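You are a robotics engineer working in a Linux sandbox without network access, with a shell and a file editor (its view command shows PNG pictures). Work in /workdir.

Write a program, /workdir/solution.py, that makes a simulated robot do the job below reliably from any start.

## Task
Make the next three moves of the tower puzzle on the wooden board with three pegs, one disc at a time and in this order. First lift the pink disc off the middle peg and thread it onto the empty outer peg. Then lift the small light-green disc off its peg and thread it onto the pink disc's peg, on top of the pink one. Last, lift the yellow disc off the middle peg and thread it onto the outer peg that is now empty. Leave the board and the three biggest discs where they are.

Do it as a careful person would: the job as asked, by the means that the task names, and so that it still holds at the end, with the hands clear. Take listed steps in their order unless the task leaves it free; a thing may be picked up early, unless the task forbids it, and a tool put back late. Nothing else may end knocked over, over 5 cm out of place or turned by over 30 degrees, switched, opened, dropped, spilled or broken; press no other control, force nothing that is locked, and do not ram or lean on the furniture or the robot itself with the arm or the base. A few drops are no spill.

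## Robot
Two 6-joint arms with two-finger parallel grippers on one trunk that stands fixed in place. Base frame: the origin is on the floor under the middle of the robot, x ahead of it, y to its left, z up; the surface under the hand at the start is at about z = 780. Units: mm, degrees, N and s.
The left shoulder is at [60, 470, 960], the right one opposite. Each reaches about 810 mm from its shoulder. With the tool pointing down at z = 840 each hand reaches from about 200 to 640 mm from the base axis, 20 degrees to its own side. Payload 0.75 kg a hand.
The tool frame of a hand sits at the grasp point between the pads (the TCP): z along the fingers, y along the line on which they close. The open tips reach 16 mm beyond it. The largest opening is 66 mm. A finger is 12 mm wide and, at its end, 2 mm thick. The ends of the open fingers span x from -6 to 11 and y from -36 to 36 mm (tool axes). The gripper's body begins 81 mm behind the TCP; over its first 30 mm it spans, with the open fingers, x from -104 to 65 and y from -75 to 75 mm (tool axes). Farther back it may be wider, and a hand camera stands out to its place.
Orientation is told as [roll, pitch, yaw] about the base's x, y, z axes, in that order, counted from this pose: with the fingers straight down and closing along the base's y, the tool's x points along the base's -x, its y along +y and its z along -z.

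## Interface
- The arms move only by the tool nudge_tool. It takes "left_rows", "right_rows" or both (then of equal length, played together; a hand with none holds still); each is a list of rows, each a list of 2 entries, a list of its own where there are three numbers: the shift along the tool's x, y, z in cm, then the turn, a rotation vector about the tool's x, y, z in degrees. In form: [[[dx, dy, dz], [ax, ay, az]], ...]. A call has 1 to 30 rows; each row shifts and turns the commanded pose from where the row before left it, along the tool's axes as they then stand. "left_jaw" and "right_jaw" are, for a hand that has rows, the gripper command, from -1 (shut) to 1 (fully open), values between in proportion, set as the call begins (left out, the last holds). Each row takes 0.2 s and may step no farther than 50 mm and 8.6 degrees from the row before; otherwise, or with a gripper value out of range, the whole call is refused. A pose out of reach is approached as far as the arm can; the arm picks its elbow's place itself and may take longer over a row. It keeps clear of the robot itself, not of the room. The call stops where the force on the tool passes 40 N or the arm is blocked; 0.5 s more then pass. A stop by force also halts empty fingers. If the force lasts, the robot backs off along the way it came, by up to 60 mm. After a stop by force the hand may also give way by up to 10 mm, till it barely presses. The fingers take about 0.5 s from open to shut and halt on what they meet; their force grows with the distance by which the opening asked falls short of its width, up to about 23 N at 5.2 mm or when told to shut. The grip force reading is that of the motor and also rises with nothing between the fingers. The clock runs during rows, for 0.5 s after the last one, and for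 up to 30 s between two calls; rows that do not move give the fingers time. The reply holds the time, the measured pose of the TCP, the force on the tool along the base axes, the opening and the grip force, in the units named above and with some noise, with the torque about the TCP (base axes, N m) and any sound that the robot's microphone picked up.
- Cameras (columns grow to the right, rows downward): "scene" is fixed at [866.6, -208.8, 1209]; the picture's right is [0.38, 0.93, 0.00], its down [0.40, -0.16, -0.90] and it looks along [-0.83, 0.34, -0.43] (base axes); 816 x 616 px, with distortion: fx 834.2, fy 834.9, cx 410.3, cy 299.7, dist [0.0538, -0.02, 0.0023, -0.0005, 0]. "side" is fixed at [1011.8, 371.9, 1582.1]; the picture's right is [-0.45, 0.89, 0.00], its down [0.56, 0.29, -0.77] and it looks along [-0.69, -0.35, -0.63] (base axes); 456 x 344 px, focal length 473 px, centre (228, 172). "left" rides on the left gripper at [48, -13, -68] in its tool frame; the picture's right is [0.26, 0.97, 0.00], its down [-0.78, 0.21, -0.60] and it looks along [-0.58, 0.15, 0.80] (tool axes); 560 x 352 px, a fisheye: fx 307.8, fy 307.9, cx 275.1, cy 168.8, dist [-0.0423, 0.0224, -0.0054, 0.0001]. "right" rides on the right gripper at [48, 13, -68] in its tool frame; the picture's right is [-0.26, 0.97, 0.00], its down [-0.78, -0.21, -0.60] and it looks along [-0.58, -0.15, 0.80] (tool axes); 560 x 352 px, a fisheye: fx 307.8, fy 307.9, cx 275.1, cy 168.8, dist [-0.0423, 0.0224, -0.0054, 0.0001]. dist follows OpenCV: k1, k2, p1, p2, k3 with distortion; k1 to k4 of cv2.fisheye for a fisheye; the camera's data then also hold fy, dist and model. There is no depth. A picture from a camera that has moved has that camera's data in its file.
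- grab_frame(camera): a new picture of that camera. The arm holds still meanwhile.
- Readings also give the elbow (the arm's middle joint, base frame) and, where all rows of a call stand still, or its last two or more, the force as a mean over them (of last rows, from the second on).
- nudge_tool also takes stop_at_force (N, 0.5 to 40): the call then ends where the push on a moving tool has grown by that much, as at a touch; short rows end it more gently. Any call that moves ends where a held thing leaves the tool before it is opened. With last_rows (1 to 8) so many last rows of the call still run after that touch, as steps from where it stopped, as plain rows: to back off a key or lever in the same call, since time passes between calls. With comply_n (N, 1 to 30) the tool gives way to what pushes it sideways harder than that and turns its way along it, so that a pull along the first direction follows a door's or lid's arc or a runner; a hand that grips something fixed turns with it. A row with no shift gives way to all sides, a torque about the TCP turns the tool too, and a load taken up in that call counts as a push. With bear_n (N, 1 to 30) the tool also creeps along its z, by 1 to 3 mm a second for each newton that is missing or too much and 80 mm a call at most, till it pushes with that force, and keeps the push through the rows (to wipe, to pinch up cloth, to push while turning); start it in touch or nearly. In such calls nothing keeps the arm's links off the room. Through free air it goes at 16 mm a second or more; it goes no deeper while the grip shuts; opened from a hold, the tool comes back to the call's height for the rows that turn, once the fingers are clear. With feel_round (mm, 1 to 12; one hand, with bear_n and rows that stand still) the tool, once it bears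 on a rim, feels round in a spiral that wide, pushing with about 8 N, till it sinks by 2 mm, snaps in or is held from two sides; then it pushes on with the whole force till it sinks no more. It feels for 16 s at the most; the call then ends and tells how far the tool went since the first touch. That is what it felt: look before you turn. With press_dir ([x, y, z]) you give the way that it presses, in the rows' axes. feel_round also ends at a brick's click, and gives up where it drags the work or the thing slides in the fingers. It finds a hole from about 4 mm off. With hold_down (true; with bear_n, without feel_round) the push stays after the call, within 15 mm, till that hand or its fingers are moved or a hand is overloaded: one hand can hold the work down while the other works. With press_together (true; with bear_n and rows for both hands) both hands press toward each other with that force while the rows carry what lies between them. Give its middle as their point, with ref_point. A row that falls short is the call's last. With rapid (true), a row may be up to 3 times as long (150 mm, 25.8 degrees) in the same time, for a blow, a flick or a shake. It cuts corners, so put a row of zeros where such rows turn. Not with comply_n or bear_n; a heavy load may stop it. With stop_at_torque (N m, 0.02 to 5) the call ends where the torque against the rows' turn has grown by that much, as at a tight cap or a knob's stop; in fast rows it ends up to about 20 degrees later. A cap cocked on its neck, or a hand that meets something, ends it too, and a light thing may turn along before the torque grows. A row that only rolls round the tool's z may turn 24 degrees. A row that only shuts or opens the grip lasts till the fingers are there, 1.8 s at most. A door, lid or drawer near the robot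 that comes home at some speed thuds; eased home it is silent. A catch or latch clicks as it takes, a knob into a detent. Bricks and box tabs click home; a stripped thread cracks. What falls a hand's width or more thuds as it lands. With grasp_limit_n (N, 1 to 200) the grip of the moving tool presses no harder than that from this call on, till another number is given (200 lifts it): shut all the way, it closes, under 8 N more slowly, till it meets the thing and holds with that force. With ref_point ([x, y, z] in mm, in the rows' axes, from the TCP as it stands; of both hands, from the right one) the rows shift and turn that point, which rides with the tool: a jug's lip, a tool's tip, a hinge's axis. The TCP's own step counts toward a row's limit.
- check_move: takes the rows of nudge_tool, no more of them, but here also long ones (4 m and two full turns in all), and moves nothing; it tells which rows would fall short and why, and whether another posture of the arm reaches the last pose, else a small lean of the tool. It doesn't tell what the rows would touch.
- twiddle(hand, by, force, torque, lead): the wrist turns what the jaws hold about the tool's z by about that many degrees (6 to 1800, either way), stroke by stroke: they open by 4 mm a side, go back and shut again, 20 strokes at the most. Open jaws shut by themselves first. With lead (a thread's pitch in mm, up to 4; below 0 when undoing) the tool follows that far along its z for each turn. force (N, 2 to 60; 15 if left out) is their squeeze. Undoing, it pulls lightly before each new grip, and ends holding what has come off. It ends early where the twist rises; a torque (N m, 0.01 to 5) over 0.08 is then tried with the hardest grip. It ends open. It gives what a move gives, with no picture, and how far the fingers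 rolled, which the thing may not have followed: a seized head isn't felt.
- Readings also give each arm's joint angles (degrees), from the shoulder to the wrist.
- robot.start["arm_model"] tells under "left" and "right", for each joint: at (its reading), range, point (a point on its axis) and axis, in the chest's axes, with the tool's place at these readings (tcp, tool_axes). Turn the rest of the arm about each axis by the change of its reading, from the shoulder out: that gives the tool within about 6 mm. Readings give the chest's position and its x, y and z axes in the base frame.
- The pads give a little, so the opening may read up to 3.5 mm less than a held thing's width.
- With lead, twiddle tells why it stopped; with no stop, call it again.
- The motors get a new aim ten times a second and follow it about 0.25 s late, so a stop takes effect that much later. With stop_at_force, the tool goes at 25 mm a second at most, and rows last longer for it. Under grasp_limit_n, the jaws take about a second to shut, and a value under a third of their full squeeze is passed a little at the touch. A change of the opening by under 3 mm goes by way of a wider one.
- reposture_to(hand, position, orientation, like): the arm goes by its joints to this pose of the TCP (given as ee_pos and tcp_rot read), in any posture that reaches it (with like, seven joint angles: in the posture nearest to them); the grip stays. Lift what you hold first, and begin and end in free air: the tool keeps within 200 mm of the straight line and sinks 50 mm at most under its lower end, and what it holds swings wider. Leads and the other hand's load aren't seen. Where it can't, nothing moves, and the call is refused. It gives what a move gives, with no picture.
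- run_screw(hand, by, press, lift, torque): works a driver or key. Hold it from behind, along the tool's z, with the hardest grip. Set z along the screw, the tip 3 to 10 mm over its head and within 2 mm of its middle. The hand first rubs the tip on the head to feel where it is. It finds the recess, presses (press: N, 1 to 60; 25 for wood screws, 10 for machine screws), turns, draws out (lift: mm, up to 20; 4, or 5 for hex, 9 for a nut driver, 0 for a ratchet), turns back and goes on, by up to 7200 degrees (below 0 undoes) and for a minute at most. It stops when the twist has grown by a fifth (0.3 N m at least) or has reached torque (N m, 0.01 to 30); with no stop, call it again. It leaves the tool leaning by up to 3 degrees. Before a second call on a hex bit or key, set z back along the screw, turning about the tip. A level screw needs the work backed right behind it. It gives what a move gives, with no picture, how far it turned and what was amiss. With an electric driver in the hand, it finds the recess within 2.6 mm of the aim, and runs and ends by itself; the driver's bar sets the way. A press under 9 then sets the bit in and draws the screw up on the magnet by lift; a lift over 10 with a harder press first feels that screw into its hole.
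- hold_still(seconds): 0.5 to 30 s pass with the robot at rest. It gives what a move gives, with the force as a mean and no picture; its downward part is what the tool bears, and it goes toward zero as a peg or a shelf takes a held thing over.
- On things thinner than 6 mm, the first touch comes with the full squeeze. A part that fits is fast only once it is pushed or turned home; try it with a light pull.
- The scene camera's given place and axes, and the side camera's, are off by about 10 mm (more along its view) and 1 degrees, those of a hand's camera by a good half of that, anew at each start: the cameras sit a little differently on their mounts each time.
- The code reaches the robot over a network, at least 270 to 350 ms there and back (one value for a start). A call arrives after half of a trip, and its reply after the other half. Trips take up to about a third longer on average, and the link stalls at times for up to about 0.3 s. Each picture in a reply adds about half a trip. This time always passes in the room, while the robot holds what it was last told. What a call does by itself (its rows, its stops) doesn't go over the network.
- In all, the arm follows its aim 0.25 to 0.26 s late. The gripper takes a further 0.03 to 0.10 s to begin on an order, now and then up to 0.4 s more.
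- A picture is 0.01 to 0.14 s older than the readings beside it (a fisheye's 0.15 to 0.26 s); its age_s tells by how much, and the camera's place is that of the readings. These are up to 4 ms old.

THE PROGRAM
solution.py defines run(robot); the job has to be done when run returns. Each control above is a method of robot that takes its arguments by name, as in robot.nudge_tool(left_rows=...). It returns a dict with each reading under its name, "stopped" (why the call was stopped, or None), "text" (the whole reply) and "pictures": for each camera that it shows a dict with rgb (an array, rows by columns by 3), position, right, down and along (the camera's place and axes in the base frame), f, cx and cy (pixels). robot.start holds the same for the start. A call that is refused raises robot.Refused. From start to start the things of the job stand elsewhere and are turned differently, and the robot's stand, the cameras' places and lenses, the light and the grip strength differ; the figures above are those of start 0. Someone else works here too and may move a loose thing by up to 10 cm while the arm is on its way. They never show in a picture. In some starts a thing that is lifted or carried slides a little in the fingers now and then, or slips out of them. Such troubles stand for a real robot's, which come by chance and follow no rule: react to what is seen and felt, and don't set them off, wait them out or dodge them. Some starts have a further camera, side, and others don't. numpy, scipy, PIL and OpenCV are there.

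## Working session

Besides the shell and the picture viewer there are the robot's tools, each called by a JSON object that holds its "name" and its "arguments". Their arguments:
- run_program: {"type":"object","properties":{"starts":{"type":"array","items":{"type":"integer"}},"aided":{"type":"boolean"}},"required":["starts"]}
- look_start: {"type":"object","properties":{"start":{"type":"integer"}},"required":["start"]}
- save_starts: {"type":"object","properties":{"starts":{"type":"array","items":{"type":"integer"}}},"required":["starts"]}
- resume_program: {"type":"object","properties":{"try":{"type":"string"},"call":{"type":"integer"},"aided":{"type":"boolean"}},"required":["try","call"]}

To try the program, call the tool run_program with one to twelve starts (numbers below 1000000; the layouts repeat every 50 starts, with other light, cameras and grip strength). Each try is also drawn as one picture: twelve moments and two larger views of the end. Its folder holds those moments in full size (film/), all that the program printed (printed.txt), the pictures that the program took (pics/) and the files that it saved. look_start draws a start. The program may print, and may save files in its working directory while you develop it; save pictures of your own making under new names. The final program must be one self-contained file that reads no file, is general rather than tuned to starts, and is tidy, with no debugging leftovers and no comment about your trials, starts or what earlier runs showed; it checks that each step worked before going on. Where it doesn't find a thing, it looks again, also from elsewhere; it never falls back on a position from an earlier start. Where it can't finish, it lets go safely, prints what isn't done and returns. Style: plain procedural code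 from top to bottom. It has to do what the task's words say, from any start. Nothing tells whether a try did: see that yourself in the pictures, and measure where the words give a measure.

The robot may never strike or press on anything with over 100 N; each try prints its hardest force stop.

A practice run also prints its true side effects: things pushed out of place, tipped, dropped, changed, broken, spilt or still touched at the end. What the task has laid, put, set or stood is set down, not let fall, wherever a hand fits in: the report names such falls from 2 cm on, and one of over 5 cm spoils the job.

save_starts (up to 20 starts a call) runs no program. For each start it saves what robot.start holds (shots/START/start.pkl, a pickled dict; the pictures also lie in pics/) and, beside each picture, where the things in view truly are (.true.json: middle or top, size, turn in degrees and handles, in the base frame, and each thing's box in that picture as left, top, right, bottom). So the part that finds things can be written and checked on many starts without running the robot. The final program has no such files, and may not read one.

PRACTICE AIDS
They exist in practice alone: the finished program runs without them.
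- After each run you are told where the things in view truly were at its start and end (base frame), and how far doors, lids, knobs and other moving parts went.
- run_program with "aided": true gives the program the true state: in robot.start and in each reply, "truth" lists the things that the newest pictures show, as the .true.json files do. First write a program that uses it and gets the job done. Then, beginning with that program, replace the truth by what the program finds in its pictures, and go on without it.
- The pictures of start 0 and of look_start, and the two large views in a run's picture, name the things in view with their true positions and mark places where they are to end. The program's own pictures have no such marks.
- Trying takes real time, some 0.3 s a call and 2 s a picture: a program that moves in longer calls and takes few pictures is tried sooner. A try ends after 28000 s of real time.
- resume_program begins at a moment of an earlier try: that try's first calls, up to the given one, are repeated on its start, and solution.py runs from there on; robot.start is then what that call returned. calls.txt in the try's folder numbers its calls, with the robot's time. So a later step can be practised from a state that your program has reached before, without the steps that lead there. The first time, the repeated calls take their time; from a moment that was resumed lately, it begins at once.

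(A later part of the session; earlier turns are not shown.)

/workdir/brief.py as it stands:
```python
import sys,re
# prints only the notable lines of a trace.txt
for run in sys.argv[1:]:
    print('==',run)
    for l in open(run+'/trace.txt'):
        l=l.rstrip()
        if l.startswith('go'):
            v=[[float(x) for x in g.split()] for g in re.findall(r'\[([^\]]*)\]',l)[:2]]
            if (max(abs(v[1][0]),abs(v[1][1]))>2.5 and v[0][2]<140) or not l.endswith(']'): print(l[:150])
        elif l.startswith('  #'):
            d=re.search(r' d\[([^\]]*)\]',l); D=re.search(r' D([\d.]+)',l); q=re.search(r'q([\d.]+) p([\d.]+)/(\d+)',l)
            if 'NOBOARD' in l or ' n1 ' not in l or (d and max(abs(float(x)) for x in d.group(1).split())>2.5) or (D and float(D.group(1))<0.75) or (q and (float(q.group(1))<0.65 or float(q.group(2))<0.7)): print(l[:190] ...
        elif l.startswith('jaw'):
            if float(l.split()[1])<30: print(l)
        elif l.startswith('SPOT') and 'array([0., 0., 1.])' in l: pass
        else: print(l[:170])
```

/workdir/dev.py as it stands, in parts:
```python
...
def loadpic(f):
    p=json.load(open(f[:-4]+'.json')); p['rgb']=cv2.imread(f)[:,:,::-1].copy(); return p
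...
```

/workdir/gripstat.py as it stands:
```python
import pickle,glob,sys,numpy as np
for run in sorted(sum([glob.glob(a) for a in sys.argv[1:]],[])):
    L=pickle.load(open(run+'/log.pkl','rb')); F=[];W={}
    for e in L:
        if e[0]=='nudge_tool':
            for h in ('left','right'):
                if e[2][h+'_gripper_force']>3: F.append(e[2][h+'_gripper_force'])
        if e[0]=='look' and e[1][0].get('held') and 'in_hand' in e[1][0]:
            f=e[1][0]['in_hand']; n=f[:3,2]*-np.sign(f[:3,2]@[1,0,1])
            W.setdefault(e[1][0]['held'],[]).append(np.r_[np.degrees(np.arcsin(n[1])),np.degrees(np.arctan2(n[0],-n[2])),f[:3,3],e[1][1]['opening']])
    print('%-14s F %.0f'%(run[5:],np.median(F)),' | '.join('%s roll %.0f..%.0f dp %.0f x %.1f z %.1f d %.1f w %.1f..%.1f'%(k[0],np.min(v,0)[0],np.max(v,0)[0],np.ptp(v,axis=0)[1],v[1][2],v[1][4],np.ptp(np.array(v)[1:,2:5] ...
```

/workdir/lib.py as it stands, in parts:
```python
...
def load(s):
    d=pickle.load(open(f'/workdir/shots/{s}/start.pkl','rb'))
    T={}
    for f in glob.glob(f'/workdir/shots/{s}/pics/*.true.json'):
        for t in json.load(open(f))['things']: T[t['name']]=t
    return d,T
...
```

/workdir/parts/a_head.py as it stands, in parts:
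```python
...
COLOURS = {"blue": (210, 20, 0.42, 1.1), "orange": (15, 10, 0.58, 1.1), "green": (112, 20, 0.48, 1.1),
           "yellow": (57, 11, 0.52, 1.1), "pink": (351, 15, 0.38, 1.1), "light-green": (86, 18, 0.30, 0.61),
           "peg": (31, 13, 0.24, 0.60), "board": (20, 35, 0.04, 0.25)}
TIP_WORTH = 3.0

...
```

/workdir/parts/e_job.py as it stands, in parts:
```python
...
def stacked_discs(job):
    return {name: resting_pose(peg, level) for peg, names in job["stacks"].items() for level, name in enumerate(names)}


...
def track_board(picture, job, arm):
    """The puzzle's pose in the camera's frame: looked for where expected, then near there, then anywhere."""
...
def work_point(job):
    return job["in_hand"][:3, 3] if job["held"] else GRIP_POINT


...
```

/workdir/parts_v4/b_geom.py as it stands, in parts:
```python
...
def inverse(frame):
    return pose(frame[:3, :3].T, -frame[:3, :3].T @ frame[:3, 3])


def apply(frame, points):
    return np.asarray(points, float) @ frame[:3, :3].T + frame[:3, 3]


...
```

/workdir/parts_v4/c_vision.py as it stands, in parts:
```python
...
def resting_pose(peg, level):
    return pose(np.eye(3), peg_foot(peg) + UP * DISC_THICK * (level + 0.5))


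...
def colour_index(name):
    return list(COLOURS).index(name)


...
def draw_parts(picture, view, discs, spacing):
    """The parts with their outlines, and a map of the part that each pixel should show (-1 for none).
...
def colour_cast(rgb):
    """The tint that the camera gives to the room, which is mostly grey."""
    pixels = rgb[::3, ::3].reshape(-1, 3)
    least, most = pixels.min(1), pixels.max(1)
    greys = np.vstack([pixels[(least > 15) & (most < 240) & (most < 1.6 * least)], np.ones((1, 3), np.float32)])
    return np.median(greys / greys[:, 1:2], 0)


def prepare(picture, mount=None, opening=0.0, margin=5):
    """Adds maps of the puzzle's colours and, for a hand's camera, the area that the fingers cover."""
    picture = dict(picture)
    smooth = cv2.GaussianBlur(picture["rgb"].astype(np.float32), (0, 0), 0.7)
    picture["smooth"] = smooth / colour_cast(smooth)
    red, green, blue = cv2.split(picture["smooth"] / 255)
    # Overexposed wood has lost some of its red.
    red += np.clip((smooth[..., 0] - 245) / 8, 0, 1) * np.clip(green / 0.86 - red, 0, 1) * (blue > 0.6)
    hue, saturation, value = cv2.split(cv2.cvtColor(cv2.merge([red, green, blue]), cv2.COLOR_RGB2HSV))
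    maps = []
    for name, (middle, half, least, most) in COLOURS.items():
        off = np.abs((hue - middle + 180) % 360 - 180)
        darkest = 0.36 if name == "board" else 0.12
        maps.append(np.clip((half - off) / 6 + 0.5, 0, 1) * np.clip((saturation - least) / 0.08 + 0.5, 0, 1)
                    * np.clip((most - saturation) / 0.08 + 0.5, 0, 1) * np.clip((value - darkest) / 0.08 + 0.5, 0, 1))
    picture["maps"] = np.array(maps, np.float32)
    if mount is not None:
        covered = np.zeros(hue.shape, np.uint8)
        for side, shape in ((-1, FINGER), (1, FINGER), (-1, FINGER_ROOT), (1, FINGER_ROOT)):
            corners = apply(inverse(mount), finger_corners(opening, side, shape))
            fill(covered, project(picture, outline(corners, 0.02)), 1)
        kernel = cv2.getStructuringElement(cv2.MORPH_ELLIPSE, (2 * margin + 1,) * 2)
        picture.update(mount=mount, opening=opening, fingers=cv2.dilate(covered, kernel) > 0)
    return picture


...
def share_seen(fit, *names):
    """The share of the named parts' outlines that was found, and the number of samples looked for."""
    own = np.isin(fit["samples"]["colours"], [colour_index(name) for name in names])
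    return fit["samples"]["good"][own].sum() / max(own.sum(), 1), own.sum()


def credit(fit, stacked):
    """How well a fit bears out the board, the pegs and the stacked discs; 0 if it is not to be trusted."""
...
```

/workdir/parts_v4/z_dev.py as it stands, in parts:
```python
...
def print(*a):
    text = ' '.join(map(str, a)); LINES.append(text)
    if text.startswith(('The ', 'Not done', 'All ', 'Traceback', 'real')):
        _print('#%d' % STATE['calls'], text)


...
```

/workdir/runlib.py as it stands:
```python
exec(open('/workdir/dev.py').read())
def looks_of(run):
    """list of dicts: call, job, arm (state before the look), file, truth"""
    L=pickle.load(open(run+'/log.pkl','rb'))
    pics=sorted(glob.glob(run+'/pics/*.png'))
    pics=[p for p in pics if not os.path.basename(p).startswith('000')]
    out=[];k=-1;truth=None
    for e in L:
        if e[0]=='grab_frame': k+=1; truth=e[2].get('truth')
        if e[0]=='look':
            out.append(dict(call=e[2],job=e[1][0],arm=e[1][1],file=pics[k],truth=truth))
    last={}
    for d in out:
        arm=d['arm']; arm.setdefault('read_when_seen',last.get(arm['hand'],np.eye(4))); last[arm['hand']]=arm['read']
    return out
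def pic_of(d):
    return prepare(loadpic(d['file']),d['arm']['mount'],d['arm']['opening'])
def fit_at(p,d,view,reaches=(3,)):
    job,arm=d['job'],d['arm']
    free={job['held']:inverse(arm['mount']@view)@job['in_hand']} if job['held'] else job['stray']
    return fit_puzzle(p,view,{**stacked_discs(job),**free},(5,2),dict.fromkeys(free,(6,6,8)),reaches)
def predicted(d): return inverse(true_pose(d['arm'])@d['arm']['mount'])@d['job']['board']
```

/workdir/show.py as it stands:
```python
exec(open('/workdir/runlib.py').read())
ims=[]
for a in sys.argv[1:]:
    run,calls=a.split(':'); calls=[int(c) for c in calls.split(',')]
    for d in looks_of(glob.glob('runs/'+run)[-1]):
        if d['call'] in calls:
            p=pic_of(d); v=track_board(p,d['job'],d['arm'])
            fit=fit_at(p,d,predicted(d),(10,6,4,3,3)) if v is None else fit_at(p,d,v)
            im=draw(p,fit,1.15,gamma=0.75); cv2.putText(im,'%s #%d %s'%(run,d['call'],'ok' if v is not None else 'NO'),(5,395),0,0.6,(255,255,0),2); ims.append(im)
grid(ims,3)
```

```bash
cd /workdir; python3 gripstat.py 'runs/017*'; python3 brief.py runs/017_start2026 | cut -c1-170
```

```text
017_start1001  F 8 p roll -0..0 dp 1 x 2.9 z 10.3 d 0.4 w 38.1..38.5 | l roll 0..2 dp 3 x 4.7 z 10.1 d 1.3 w 32.9..33.7 | y roll -0..0 dp 3 x 5.3 z 11.7 d 0.5 w 42.5..42.9
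017_start1104  F 8 p roll -0..0 dp 1 x 5.4 z 9.7 d 0.4 w 38.1..38.4 | l roll 0..9 dp 3 x 4.7 z 11.2 d 0.8 w 32.6..33.0 | y roll -0..1 dp 2 x 6.5 z 10.2 d 0.9 w 42.2..43.2
017_start1206  F 6 p roll -0..0 dp 1 x 5.3 z 9.9 d 0.6 w 38.4..38.4 | l roll -0..2 dp 2 x 4.9 z 11.1 d 1.3 w 33.2..33.2 | y roll -0..0 dp 1 x 2.4 z 10.4 d 1.1 w 42.4..42.9
017_start1309  F 7 p roll -0..0 dp 1 x 6.2 z 11.3 d 0.5 w 38.4..38.4 | l roll 0..2 dp 3 x 3.4 z 12.7 d 1.1 w 33.1..33.4 | y roll 0..1 dp 2 x 5.1 z 11.6 d 0.2 w 42.8..43.0
017_start1416  F 7 p roll -1..-0 dp 1 x 5.4 z 9.9 d 0.8 w 38.5..38.5 | l roll -13..1 dp 3 x 4.4 z 10.5 d 1.2 w 32.2..33.0 | y roll -0..0 dp 1 x 3.3 z 11.4 d 0.6 w 42.7..42.8
017_start1517  F 8 p roll -0..0 dp 1 x 5.0 z 10.4 d 0.3 w 38.4..38.4 | l roll -2..2 dp 16 x 3.8 z 11.5 d 0.6 w 33.6..33.6 | y roll -0..1 dp 2 x 5.1 z 10.4 d 0.8 w 42.2..43.0
017_start1619  F 7 p roll -0..0 dp 1 x 4.4 z 9.6 d 0.3 w 38.4..38.4 | l roll -8..1 dp 2 x 4.8 z 10.2 d 2.0 w 32.5..33.2 | y roll -1..0 dp 1 x 5.0 z 10.1 d 0.7 w 42.5..43.1
017_start1722  F 7 p roll -0..-0 dp 2 x 2.6 z 10.4 d 0.5 w 38.3..38.3 | l roll -8..1 dp 2 x 4.1 z 11.4 d 1.6 w 32.8..32.8 | y roll -0..0 dp 1 x 3.8 z 10.0 d 0.7 w 42.3..42.9
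017_start1823  F 8 p roll -1..-0 dp 1 x 6.7 z 13.4 d 0.8 w 37.7..37.7 | l roll 0..2 dp 2 x 4.2 z 11.1 d 0.8 w 33.6..33.6 | y roll -0..0 dp 2 x 5.0 z 12.2 d 0.5 w 42.6..42.6
017_start1925  F 8 p roll -1..-0 dp 1 x 3.6 z 8.6 d 0.8 w 37.8..37.9 | l roll 0..5 dp 2 x 5.8 z 11.4 d 1.1 w 32.8..32.8 | y roll -1..-0 dp 1 x 3.5 z 12.4 d 0.3 w 42.5..42.8
017_start2026  F 8 p roll -0..4 dp 2 x 9.1 z 11.3 d 1.1 w 37.6..38.0 | l roll 0..1 dp 1 x 4.4 z 10.8 d 0.9 w 33.8..33.8 | y roll -0..0 dp 2 x 3.8 z 11.4 d 0.6 w 42.8..42.8
017_start2127  F 7 p roll -1..0 dp 1 x 4.6 z 10.0 d 0.7 w 38.5..38.5 | l roll -0..1 dp 2 x 4.8 z 10.9 d 1.3 w 33.1..33.1 | y roll -1..-0 dp 1 x 2.4 z 11.6 d 0.5 w 42.8..42.8
== runs/017_start2026
room scene (array([422.4,   3.5]), np.float64(-3.0))
mount [-5.3  7.4  6.5]
  #4 n1 q0.73 p0.94/139 at[-91.7 -10.6 183.9] d[ 1.5 -7.4  0.4]
PLAN pick pink left 3.4 lean 50 heading -0 roll 0 board [421.1  10.6] err 0.3 [-1.3  1.8  1.6]
  #10 n12 q0.46 p0.46/127 at[-11.3   2.8 158.6] d[ 1.6  2.8 -2.6]
go [  0.    0.  122.7] [ 3.1 -2.   3.7]
mount [-5.3  7.4  6.7]
jaw 0.0 -> 38.0 8.9 t 42.8
  #37 n12 q0.59 p0.34/87 at[ -2.6   0.6 160.4] d[-1.9 -0.2  1.3] D0.82 tilt[-2.5  3.8] hand[10.   0.5 11.2] w37.6
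PLAN put 4.5 lean 49 heading -25 roll 4
  #40 n1 q0.99 p1.00/78 at[ -8.   73.1 155.8] d[ 3.7 -0.1 -0.3] D0.99 tilt[ 1.7 -0.7] hand[10.1  0.3 11.2] w37.6
PLAN put 4.0 lean 49 heading -25 roll 4
  #61 n1 q0.77 p0.95/145 at[-96.5  -7.1 178.9] d[-3.5 -4.   0.4]
  #63 NOBOARD n17 q0.57 p0.85/146 at[-96.7  -7.5 178.9] d[0. 0. 0.]
room scene (array([424.2,   4.5]), np.float64(-3.0))
  #65 n1 q0.70 p0.95/147 at[-97.5  -6.6 178.8] d[ 2.3 -5.  -0.2]
PLAN pick light-green left 5.9 lean 55 heading -0 roll 0 board [422.2   9.7] err -0.0 [-1.4  1.6  1.2]
  #69 n12 q0.62 p0.67/201 at[ -9.2 -66.8 153.1] d[ 1.6  1.6 -2.8]
go [  0.  -68.   25.6] [ 1.5 -2.9  3.5]
jaw 0.0 -> 33.8 7.5 t 130.9
PLAN put 0.2 lean 56 heading -10 roll 1
PLAN put 0.2 lean 55 heading -10 roll 0
  #123 n12 q0.63 p0.91/149 at[-95.8  -9.3 183.6] d[-2.3 -4.9  0.9]
SPOT light-green None
room scene (array([420.7,   0.9]), np.float64(-3.7))
SPOT light-green None
room side (array([423.3,   1.4]), np.float64(-1.5))
SPOT light-green None
  #127 n12 q0.64 p0.82/105 at[-92.1 114.6 184.7] d[1.5 0.2 0.7]
SPOT light-green None
  #129 n1 q0.63 p0.98/100 at[-122.4  -72.   178.3] d[-1.2  0.6 -0.1]
SPOT light-green None
  #134 n12 q0.67 p0.92/144 at[-89.7  -5.4 180.2] d[-0.2  0.6  1. ]
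PLAN pick yellow left 11.7 lean 55 heading -0 roll 0 board [420.4   9.4] err 0.7 [-1.3  1.7  1.9]
PLAN pick yellow right 3.9 lean 45 heading -0 roll 0 board [420.4   9.4] err 0.0 [0. 0. 0.]
  #138 n1 q0.97 p0.97/87 at[-10.1   4.  155.1] d[ 1.7  3.6 -3.1]
jaw 0.0 -> 42.8 8.4 t 232.7
PLAN put 7.8 lean 54 heading -0 roll -0
PLAN put 7.6 lean 54 heading -0 roll 0
  #184 n12 q0.72 p0.93/141 at[-93.2  -6.8 187.9] d[-1.6 -3.2  2.7]
All three moves are made.
real time 508
```

View /workdir/runs/017_start2026/film.png

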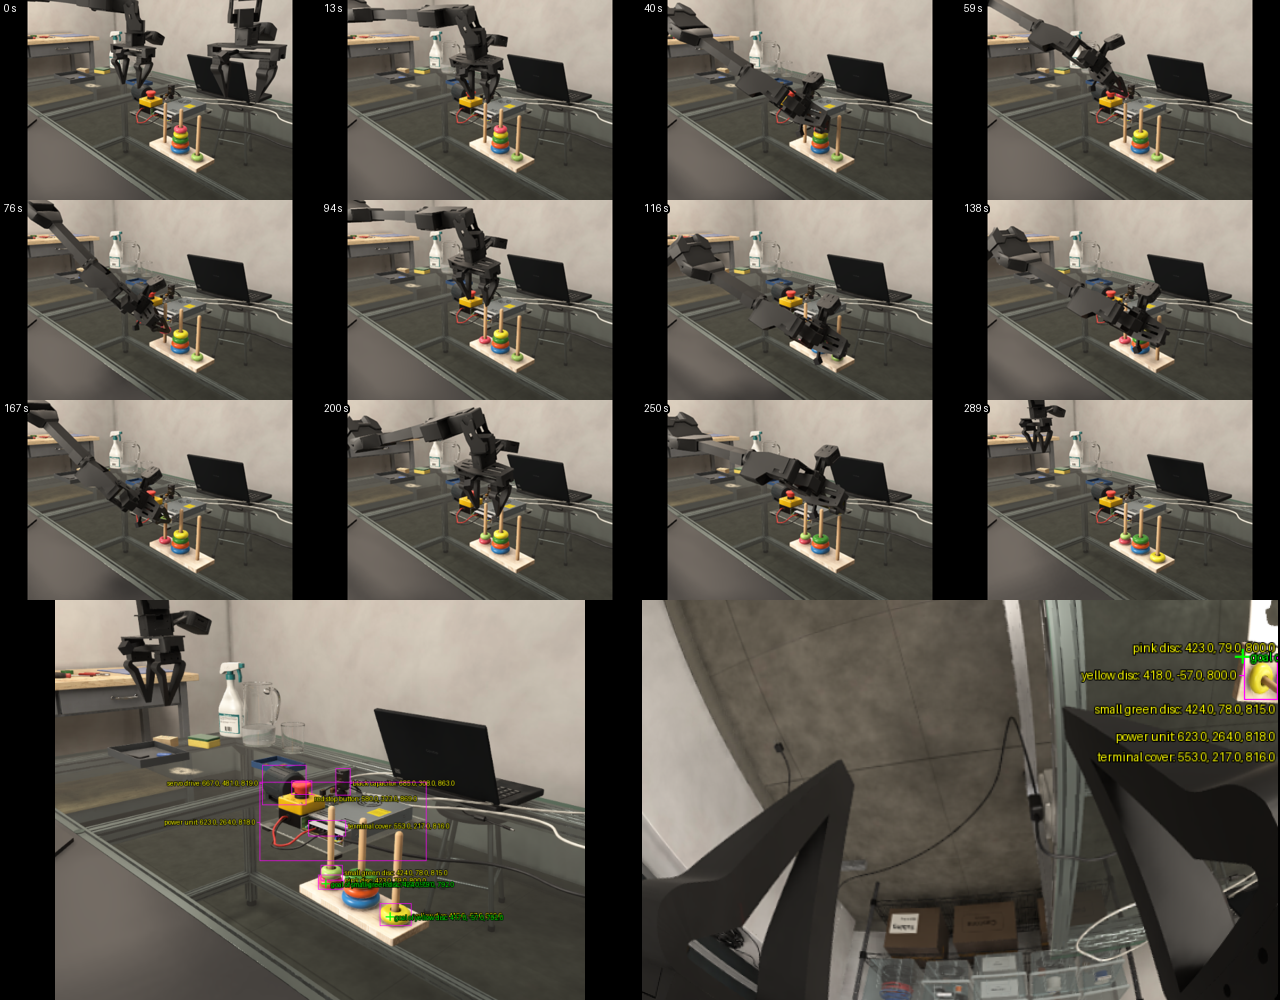

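```bash
cd /workdir && python3 show.py 017_start2026:10,37,63,69,123,127
```

```text
(no output)
```

View /workdir/dbg/z.png

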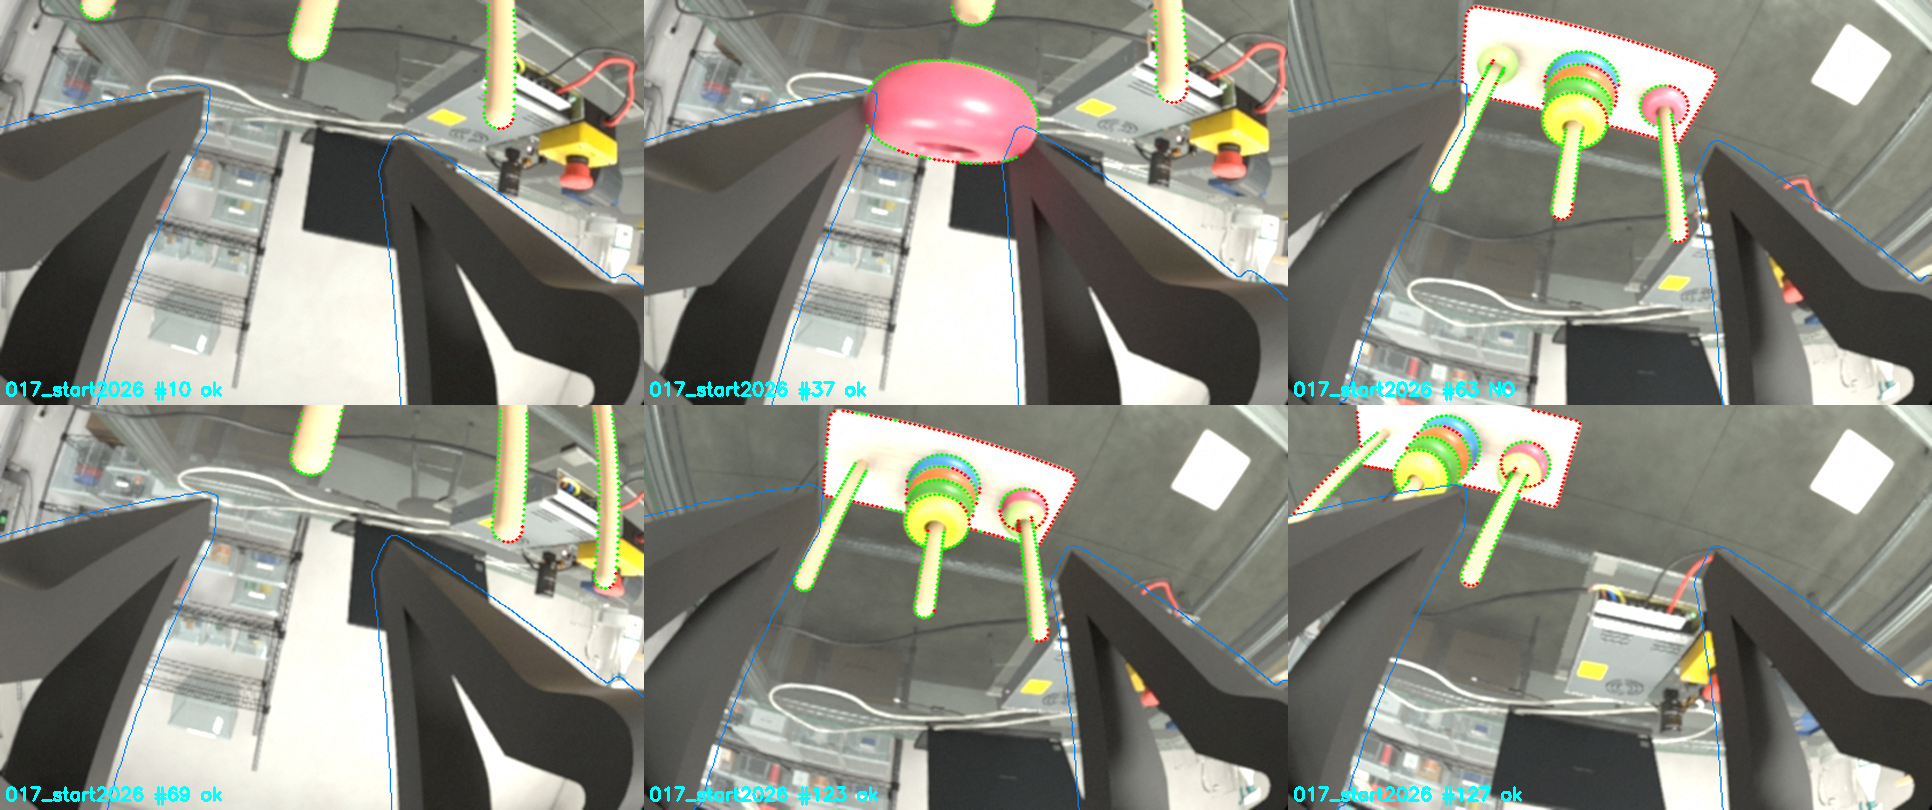

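```bash
cd /workdir && cat stress.py; echo ---; cat mkref.py; echo ---; cat evalcol.py; echo; ls shots | wc -l; du -sh runs; df -h . | tail -1
```

```text
exec(open('/workdir/runlib.py').read())
import copy
mode=sys.argv[1]; R=pickle.load(open('refs.pkl','rb')); rng=np.random.default_rng(int(sys.argv[2])); N=int(sys.argv[3])
def at(d,v): return apply(inverse(d['arm']['mount']@v),work_point(d['job']))
if mode!='near': R=[d for d in R if at(d,d['ref'])[2]>150]
res=[]
for i in rng.permutation(len(R))[:N]:
    d=R[i]; p=pic_of(d); arm,job=d['arm'],copy.deepcopy(d['job'])
    cam=true_pose(arm)@arm['mount']; B=cam@d['ref']
    if mode=='moved':
        a=rng.uniform(0,2*np.pi); r=rng.uniform(20,100); e=np.r_[r*np.cos(a),r*np.sin(a),0,0,0,np.radians(rng.uniform(-20,20))]; job['board']=B@nudged(e)
    else:
        k=1 if mode=='over' else 0.4
        e=np.r_[rng.normal(size=3)*6,np.radians(rng.normal(size=3)*1.5)]*k; T=true_pose(arm); job['board']=T@nudged(e)@inverse(T)@B
    v=track_board(p,job,arm); a0=at(d,d['ref'])
    err=None if v is None else at(d,v)-a0
    res.append('none' if v is None else 'ok' if np.abs(err).max()<(2 if a0[2]<170 else 5) else 'BAD')
    if res[-1]=='BAD' or (res[-1]=='none' and mode!='moved'): print(d['file'][5:17],d['call'],a0.round(),e[:3].round(),None if v is None else err.round(1))
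print({k:res.count(k) for k in set(res)})
---
# reference views for the logged looks
exec(open('/workdir/runlib.py').read())
out=[]
for run in sys.argv[1:]:
    Ls=looks_of(run); last={}
    for d in Ls:
        arm=d['arm']; arm.setdefault('read_when_seen',last.get(arm['hand'],np.eye(4))); last[arm['hand']]=arm['read']
        if d['job']['board'] is None: continue
        p=pic_of(d); t=time.time(); v=track_board(p,d['job'],arm); t=time.time()-t
        T={x['name']:x for x in d['truth'] or []}
        if v is None: print(run,d['call'],'NONE %.1fs'%t); continue
        f=fit_at(p,d,v,(4,3,3)); v=f['view']; d['ref']=v; out.append(d)
        w=work_point(d['job']); at=apply(inverse(arm['mount']@v),w); was=apply(inverse(arm['mount']@predicted(d)),w)
        tips=f['samples']['good'][f['samples']['worth']==TIP_WORTH]
        h=d['job']['held']; ds=follow_disc(p,v,stacked_discs(d['job']),h,inverse(arm['mount']@v)@d['job']['in_hand'])[0] if h else 1
        if np.abs(at-was).max()>9 or t>0.5 or ds<0.8 or (len(tips) and tips.mean()<0.8): print(run[5:],d['call'],at.round(1),(at-was).round(1),'%.1fs'%t,'p%.2f'%share_seen(f,'peg')[0],'tips %d/%d'%(tips.sum(),len(tips)),'D%.2f'%ds)
pickle.dump(out,open('refs.pkl','wb')); print(len(out))
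---
exec(open('/workdir/runlib.py').read())
if len(sys.argv)>1:
    exec(compile(''.join(open(f).read() for f in sorted(glob.glob(sys.argv[1]+'/[a-y]_*.py'))),'p','exec'))
R=pickle.load(open('refs008.pkl','rb'))+pickle.load(open('refs009.pkl','rb'))
import collections
G=collections.defaultdict(list)
for d in R: G[(d['file'].split('/')[1],d['arm']['hand'])].append(d)
tab=[]
for key,ds in G.items():
    acc=np.zeros((len(COLOURS),2))
    for d in ds[::max(1,len(ds)//20)]:
        p=pic_of(d); f=fit_at(p,d,d['ref'],(4,3,3))
        for i,n in enumerate(COLOURS):
            s,c=share_seen(f,n); acc[i]+=(s*c,c)
    tab.append(acc[:,0]/acc[:,1])
tab=np.array(tab); print(list(COLOURS)); print('mean',tab.mean(0)); print('min ',tab.min(0)); print([list(G)[i] for i in tab.argmin(0)])

50
1.5G	runs
/dev/vda        252G  3.2G   79G   4% /
```

```bash
cd /workdir && cat > t6.py <<'E'
exec(open('/workdir/runlib.py').read())
run=sys.argv[1]; calls=[int(c) for c in sys.argv[2].split(',')]
ims=[]
for d in looks_of(glob.glob('runs/'+run)[-1]):
    if d['call'] in calls:
        p=pic_of(d); v=track_board(p,d['job'],d['arm']); v=predicted(d) if v is None else v
        discs=stacked_discs(d['job'])
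        if len(sys.argv)>3: discs['light-green']=resting_pose(1,1)
        parts,labels=draw_parts(p,v,discs,4.0); labels[p['fingers']]=-1
        print(d['call'],'cast',colour_cast(p['rgb'].astype(np.float32)).round(2))
        for i,part in enumerate(parts):
            m=cv2.erode((labels==i).astype(np.uint8),np.ones((3,3)))>0
            if m.sum()>20:
                px=p['rgb'][m]; o=np.argsort(px.sum(1)); print('  ',part['name'].ljust(12),*[px[o[int(len(o)*q)]] for q in (0.1,0.3,0.5,0.7,0.9)],'map %.2f'%p['maps'][colour_index(part['name'])][m].mean())
        ims.append(cv2.resize(p['rgb'][:220,100:460,::-1],None,fx=2.6,fy=2.6,interpolation=cv2.INTER_NEAREST))
cv2.imwrite('dbg/z.png',np.hstack(ims))
E
python3 t6.py 017_start2026 123,184 1
```

```text
123 cast [0.98 1.   0.9 ]
   board        [252 240 213] [255 254 236] [255 255 249] [255 255 253] [255 255 255] map 0.33
   pink         [155 112  85] [250 104 113] [253 119 137] [244 154 169] [253 172 189] map 0.61
   light-green  [172 208 102] [219 238 137] [246 254 156] [253 254 186] [255 255 209] map 0.41
   peg          [197 157 105] [243 213 160] [255 242 174] [255 254 191] [255 255 200] map 0.84
   peg          [251 214 156] [249 230 177] [255 247 180] [255 254 189] [255 255 194] map 0.97
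   blue         [122 140 160] [ 69 166 239] [ 82 184 254] [101 194 252] [127 225 254] map 0.92
   orange       [253 118  53] [255 138  58] [247 138  98] [247 164 106] [239 166 161] map 0.43
   green        [ 81 171  54] [113 185  56] [126 190  74] [131 217  72] [176 218  91] map 0.74
   yellow       [255 255  50] [255 255  65] [255 255  83] [254 254 114] [255 255 153] map 0.68
   peg          [237 194 130] [255 230 155] [255 250 171] [255 255 183] [255 253 199] map 0.90
184 cast [0.98 1.   0.91]
   board        [225 208 159] [255 250 202] [255 255 237] [255 255 252] [255 255 255] map 0.38
   pink         [157  89  87] [252  97 113] [253 121 139] [252 153 170] [251 175 187] map 0.65
   light-green  [172 208 107] [211 255 133] [234 255 154] [255 255 176] [255 255 200] map 0.45
   peg          [197 158 105] [227 215 165] [255 237 170] [255 254 186] [255 255 197] map 0.88
   peg          [255 241  86] [253 230 167] [255 243 181] [255 254 189] [255 255 194] map 0.92
   blue         [ 75 149 206] [ 99 160 219] [ 98 188 239] [170 171 205] [155 202 242] map 0.92
   orange       [182 126 102] [252 127  55] [246 149  77] [250 158  95] [255 179 120] map 0.52
   green        [ 93 148  70] [ 86 190  65] [ 97 191  75] [106 207  82] [147 212 117] map 0.86
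   peg          [230 192 128] [255 225 155] [255 243 171] [255 254 182] [255 255 189] map 0.92
```

View /workdir/dbg/z.png

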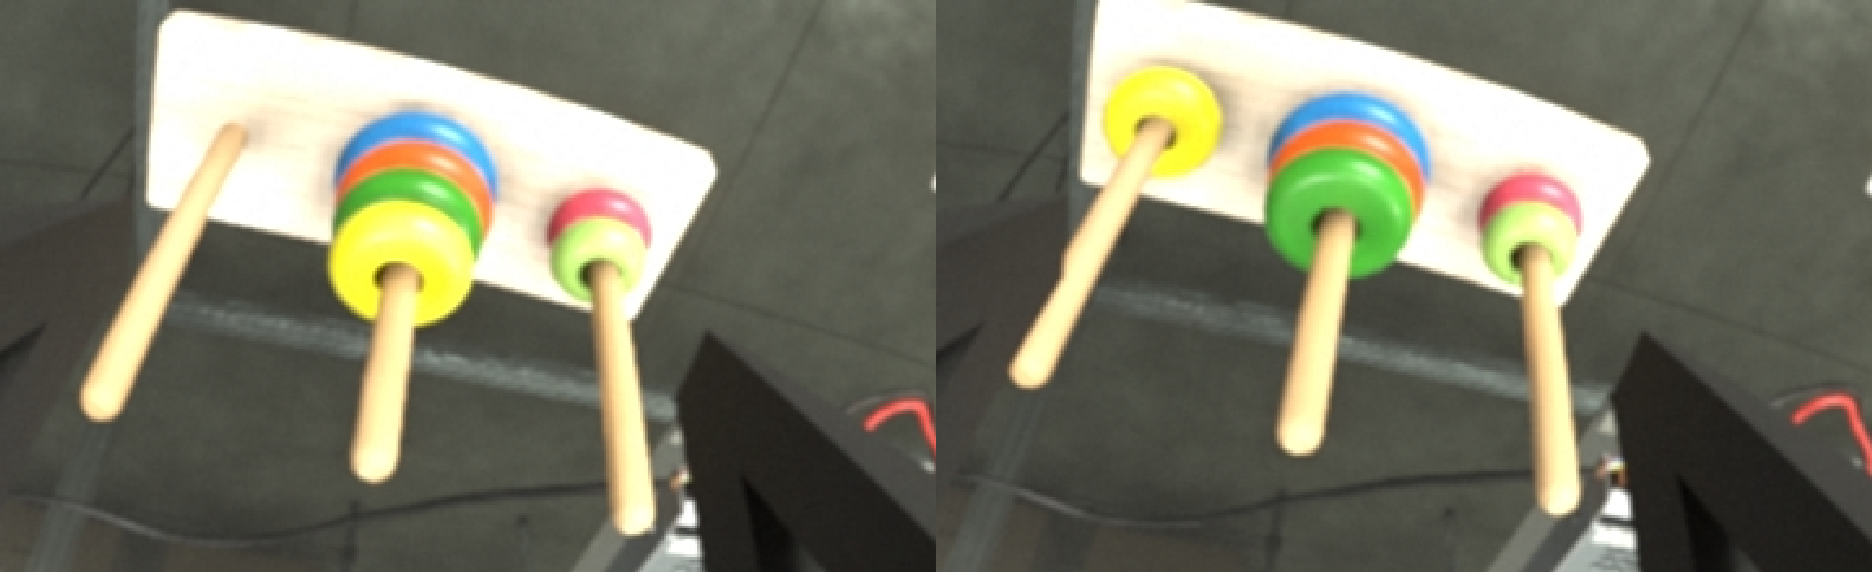

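```bash
cd /workdir && cat dev.py | head -40; cat > mkref2.py <<'E'
# reference views for logged looks of newer runs (truth not needed)
exec(open('/workdir/runlib.py').read())
out=[]
for run in sys.argv[2:]:
    for d in looks_of(run):
        arm=d['arm']
        if d['job']['board'] is None: continue
        p=pic_of(d); v=track_board(p,d['job'],arm)
        if v is None: print(run,d['call'],'NONE'); v=predicted(d)
        f=fit_at(p,d,v,(4,3,3))
        if f is None: continue
        d['ref']=f['view']; out.append(d)
pickle.dump(out,open(sys.argv[1],'wb')); print(len(out))
E
(python3 mkref2.py refs016.pkl runs/016* & python3 mkref2.py refs017.pkl runs/017* ; wait) 2>&1 | tail
```

```text
import glob, json, pickle, time, os, sys
_src=''.join(open(f).read() for f in sorted(glob.glob('/workdir/parts/[a-y]_*.py')))
exec(compile(_src,'parts','exec'))
np.set_printoptions(precision=2,suppress=True,linewidth=200)
from lib import load
def loadpic(f):
    p=json.load(open(f[:-4]+'.json')); p['rgb']=cv2.imread(f)[:,:,::-1].copy(); return p
def true_board(T):
    b=T['wooden peg board']; return pose(turn([0,0,np.radians(b['yaw']+90)]),[b['centre'][0],b['centre'][1],792.])
def start_discs():
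    d={n:resting_pose(0,i) for i,n in enumerate(['blue','orange','green','yellow','pink'])}; d['light-green']=resting_pose(-1,0); return d
def nominal_mount(h):
    s=1 if h=='right' else -1
    return camera_pose(dict(position=[48,13*s,-68],right=[-.26*s,.97,0],down=[-.78,-.21*s,-.6],along=[-.58,-.15*s,.8]))
def draw(p,fit,k=1.5,crop=None,gamma=1.0):
    im=np.clip(255*(p['rgb'][:,:,::-1]/255.)**gamma,0,255).astype(np.uint8)
    if 'fingers' in p:
        e=cv2.Canny(p['fingers'].astype(np.uint8)*255,50,100)>0; im[e]=(255,128,0)
    im=cv2.resize(im,None,fx=k,fy=k,interpolation=cv2.INTER_CUBIC)
    if fit is not None:
        s=fit['samples']
        for u,g in zip(s['pixels'],s['good']):
            cv2.circle(im,tuple(np.round(((u+.5)*k-.5)*8).astype(int).tolist()),8,(0,255,0) if g else (0,0,255),-1,cv2.LINE_AA,3)
    return im
def grid(ims,n,out='/workdir/dbg/z.png'):
    h=max(i.shape[0] for i in ims); w=max(i.shape[1] for i in ims)
    ims=[np.pad(i,((0,h-i.shape[0]),(0,w-i.shape[1]),(0,0))) for i in ims]
    while len(ims)%n: ims.append(ims[0]*0)
    cv2.imwrite(out,np.vstack([np.hstack(ims[i:i+n]) for i in range(0,len(ims),n)]))
522
runs/017_start2026 63 NONE
808
```

```bash
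cd /workdir && cat > expo.py <<'E'
exec(open('/workdir/runlib.py').read())
import collections
R=sum([pickle.load(open('refs%s.pkl'%n,'rb')) for n in ('008','009','016','017')],[])
G=collections.defaultdict(list)
for d in R: G[(d['file'].split('/')[1],d['arm']['hand'])].append(d)
rows=[]
for key,ds in G.items():
    v=[]
    for d in ds[::3]:
        p=loadpic(d['file']); parts,labels=draw_parts(p,d['ref'],stacked_discs(d['job']),8.0)
        labels[prepare(p,d['arm']['mount'],d['arm']['opening'])['fingers']]=-1
        m=np.isin(labels,[i for i,q in enumerate(parts) if q['name']=='peg']); m=cv2.erode(m.astype(np.uint8),np.ones((5,5)))>0
        if m.sum()>50: v.append(np.r_[np.median(p['rgb'][m],0),p['rgb'].mean()])
    v=np.array(v); o=np.argsort(v[:,1]); rows.append((v[o[-1],1],key,v[o[0]],v[o[len(o)//2]],v[o[-1]]))
for r in sorted(rows,key=lambda r:r[0]): print(r[1][0][4:].ljust(10),r[1][1][0],*[x.round().astype(int) for x in r[2:]])
E
python3 expo.py
```

```text
start29    l [63 42 33 42] [111  87  59  55] [145 117  81  54]
start1619  l [87 69 36 64] [134 115  74  71] [176 141 100  64]
start208   r [94 73 53 72] [150 119  80  66] [184 147 105  71]
start5     l [74 62 47 74] [160 118  92  60] [180 150 115  65]
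start21    r [85 65 42 73] [155 118  76  70] [200 155 101  73]
start1925  r [107  77  65  74] [158 131  86  74] [188 155 116  73]
start41    l [87 62 52 70] [129 118  78  74] [190 156 117  71]
start21    r [81 63 41 65] [157 120  78  59] [203 156 101  73]
start64    l [78 64 46 74] [165 117  88  68] [195 158 113  70]
start1206  r [82 67 48 73] [148 132  84  71] [195 158 112  71]
start34    r [89 70 51 66] [132 123  81  57] [198 161 120  62]
start2127  r [110  76  57  64] [148 129  81  61] [208 162 116  72]
start1517  l [87 72 52 83] [157 123  87  76] [209 165 119  76]
start1104  l [113  82  66  78] [166 132  98  69] [201 166 126  71]
start14    l [68 56 39 71] [139 121  83  75] [203 167 122  68]
start7     r [95 68 54 70] [141 116  79  77] [199 168 121  70]
start14    l [67 56 40 69] [147 120  69  68] [205 169 123  69]
start10    l [86 69 50 61] [180 131  98  62] [210 171 126  74]
start380   r [98 77 56 84] [174 137  97  61] [216 172 122  75]
start20    l [71 57 42 72] [159 140  97  62] [213 173 130  74]
start7     r [99 73 57 70] [182 131 100  76] [209 176 126  71]
start7     r [86 72 51 69] [179 152  94  76] [210 176 124  74]
start1416  r [97 76 55 76] [163 130  71  68] [207 176 118  70]
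start161   l [81 65 47 81] [150 135  90  67] [219 177 129  79]
start39    r [105  83  56  85] [160 140  86  66] [225 181 123  80]
start118   l [96 80 59 85] [142 129  87  65] [221 182 135  76]
start1823  l [93 73 50 80] [174 135  93  72] [235 182 128  78]
start2     r [85 71 51 87] [160 131  93  76] [221 183 131  80]
start499   l [120  88  68  74] [205 156 114  76] [226 188 138  81]
start1416  l [147 102  86  97] [190 155 113  77] [226 189 139  82]
start2     r [96 80 57 97] [145 140  85  67] [231 191 137  85]
start1722  l [96 71 57 80] [156 125  93  69] [237 193 148  81]
start1309  r [92 74 51 87] [150 148  88  70] [241 195 140  81]
start31    l [82 69 51 90] [180 151 113  71] [234 197 150  86]
start262   r [122  98  71  82] [206 153 110  74] [246 198 141  80]
start1104  r [111  83  60  94] [200 156  86  89] [253 198 144  89]
start1001  l [93 77 58 83] [185 152 112  93] [240 200 152  85]
start499   r [108  87  65  92] [171 139  83  74] [246 201 151  82]
start436   r [117  92  66  99] [196 153 109  87] [251 202 146  92]
start53    l [75 58 38 66] [200 163  70  81] [251 202 144  83]
start3     l [65 56 40 65] [178 152  64  81] [216 202 140  63]
start3     l [54 46 33 56] [179 153 103  74] [237 204 155  77]
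start24    l [221 188 145  79] [244 209 162  88] [254 220 171  93]
start24    l [104  86  64 101] [237 187 145  91] [254 225 172  95]
start315   l [109  90  67 115] [210 177 132  96] [255 232 175 101]
start315   r [132 125  74 112] [181 161 122 103] [251 238 192  90]
start60    l [109  91  67  99] [193 182 122 104] [255 251 189 105]
start2026  l [137 112  79 127] [226 198 128 105] [255 255 203 112]
```

```bash
cd /workdir && rm -rf parts_v5 && cp -r parts parts_v5 && python3 - <<'E'
f='parts/c_vision.py'; s=open(f).read()
a=s.index('def prepare('); b=s.index('    if mount is not None:')
s=s[:a]+'''def colour_map(rgb, clipped, name):
    """How well each pixel shows a colour (0 to 1). A clipped channel may be brighter than it reads."""
    middle, half, least, most = COLOURS[name]
    own = cv2.cvtColor(np.float32([[[middle, least + 0.15, 1]]]), cv2.COLOR_HSV2RGB)[0, 0]
    rgb, bright = rgb.copy(), clipped.any(-1)
    exposure = (rgb[bright] / own).max(-1, keepdims=True)
    rgb[bright] += (exposure * own - rgb[bright]) * clipped[bright] * np.clip((MOST_EXPOSURE - exposure) / 0.1, 0, 1)
    hue, saturation, value = cv2.split(cv2.cvtColor(rgb, cv2.COLOR_RGB2HSV))
    off = np.abs((hue - middle + 180) % 360 - 180)
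    darkest = 0.36 if name == "board" else 0.12
    return (np.clip((half - off) / 6 + 0.5, 0, 1) * np.clip((saturation - least) / 0.08 + 0.5, 0, 1)
            * np.clip((most - saturation) / 0.08 + 0.5, 0, 1) * np.clip((value - darkest) / 0.08 + 0.5, 0, 1))


def prepare(picture, mount=None, opening=0.0, margin=5):
    """Adds maps of the puzzle's colours and, for a hand's camera, the area that the fingers cover."""
    picture = dict(picture)
    smooth = cv2.GaussianBlur(picture["rgb"].astype(np.float32), (0, 0), 0.7)
    picture["smooth"] = smooth / colour_cast(smooth)
    clipped = np.clip((smooth - 238) / 10, 0, 1)
    picture["maps"] = np.array([colour_map(picture["smooth"] / 255, clipped, name) for name in COLOURS], np.float32)
'''+s[b:]
s=s.replace('covered = np.zeros(hue.shape, np.uint8)','covered = np.zeros(smooth.shape[:2], np.uint8)')
open(f,'w').write(s)
f='parts/a_head.py'; s=open(f).read()
s=s.replace('TIP_WORTH = 3.0','MOST_EXPOSURE, TIP_WORTH = 1.65, 3.0'); open(f,'w').write(s)
E
cat > evalexp.py <<'E'
exec(open('/workdir/runlib.py').read())
if sys.argv[1]!='parts':
    exec(compile(''.join(open(f).read() for f in sorted(glob.glob(sys.argv[1]+'/[a-y]_*.py'))),'p','exec'))
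for a in sys.argv[4:]: exec(a)
R=sum([pickle.load(open('refs%s.pkl'%n,'rb')) for n in ('008','009','016','017')],[])
keys=sys.argv[2].split(','); step=1 if keys!=['all'] else 7
R=[d for d in R if keys==['all'] or d['file'].split('/')[1].split('start')[1] in keys][::step]
def at(d,v): return apply(inverse(d['arm']['mount']@v),work_point(d['job']))
for gain in map(float,sys.argv[3].split(',')):
    acc=np.zeros((len(COLOURS),2)); bad=[]; err=[]; low=[]; tp=np.zeros(2); t=0
    for d in R:
        p=loadpic(d['file']); p['rgb']=np.clip(p['rgb']*gain+.5,0,255).astype(np.uint8)
        t-=time.time(); p=prepare(p,d['arm']['mount'],d['arm']['opening']); t+=time.time()
        f=fit_at(p,d,d['ref'],(6,4,3))
        for i,n in enumerate(COLOURS):
            s,c=share_seen(f,n); acc[i]+=(s*c,c)
        tips=f['samples']['good'][f['samples']['worth']==TIP_WORTH]; tp+=tips.sum(),len(tips)
        if not credit(f,stacked_discs(d['job'])): bad.append('%s#%d'%(d['file'].split('/')[1].split('start')[1],d['call']))
        h=d['job']['held']
        if h and share_seen(f,h)[0]<0.72: low.append(d['call'])
        err.append(np.abs(at(d,f['view'])-at(d,d['ref'])).max())
    print(sys.argv[1],'gain',gain,'n',len(R),(acc[:,0]/acc[:,1]).round(2),'tips %.2f'%(tp[0]/tp[1]),'nocredit',len(bad),bad[:4],'disc low',len(low),'err95 %.1f max %.1f'%(np.percentile(err,95),max(err)),'%.0fms'%(1000*t/len(R)))
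E
(python3 evalexp.py parts_v5 2026,60,315 1,1.1,1.2 > dbg/a.txt & python3 evalexp.py parts 2026,60,315 1,1.1,1.2 > dbg/b.txt; wait); cat dbg/a.txt dbg/b.txt
```

```text
parts_v5 gain 1.0 n 221 [0.9  0.9  0.89 0.94 0.94 0.93 0.98 0.73] tips 0.95 nocredit 1 ['2026#63'] disc low 0 err95 0.2 max 0.7 28ms
parts_v5 gain 1.1 n 221 [0.89 0.81 0.88 0.9  0.91 0.89 0.95 0.66] tips 0.86 nocredit 11 ['60#92', '2026#4', '2026#37', '2026#63'] disc low 2 err95 0.5 max 2.2 28ms
parts_v5 gain 1.2 n 221 [0.88 0.71 0.88 0.85 0.87 0.84 0.89 0.6 ] tips 0.75 nocredit 23 ['60#30', '60#34', '60#86', '60#90'] disc low 6 err95 0.8 max 1.8 27ms
parts gain 1.0 n 221 [0.9  0.93 0.89 0.95 0.96 0.97 0.98 0.89] tips 0.98 nocredit 0 [] disc low 0 err95 0.3 max 1.7 83ms
parts gain 1.1 n 221 [0.89 0.88 0.89 0.92 0.94 0.96 0.97 0.86] tips 0.95 nocredit 0 [] disc low 0 err95 0.4 max 1.3 96ms
parts gain 1.2 n 221 [0.9  0.81 0.89 0.88 0.92 0.93 0.95 0.83] tips 0.89 nocredit 3 ['2026#37', '2026#63', '2026#127'] disc low 0 err95 0.6 max 1.7 105ms
```

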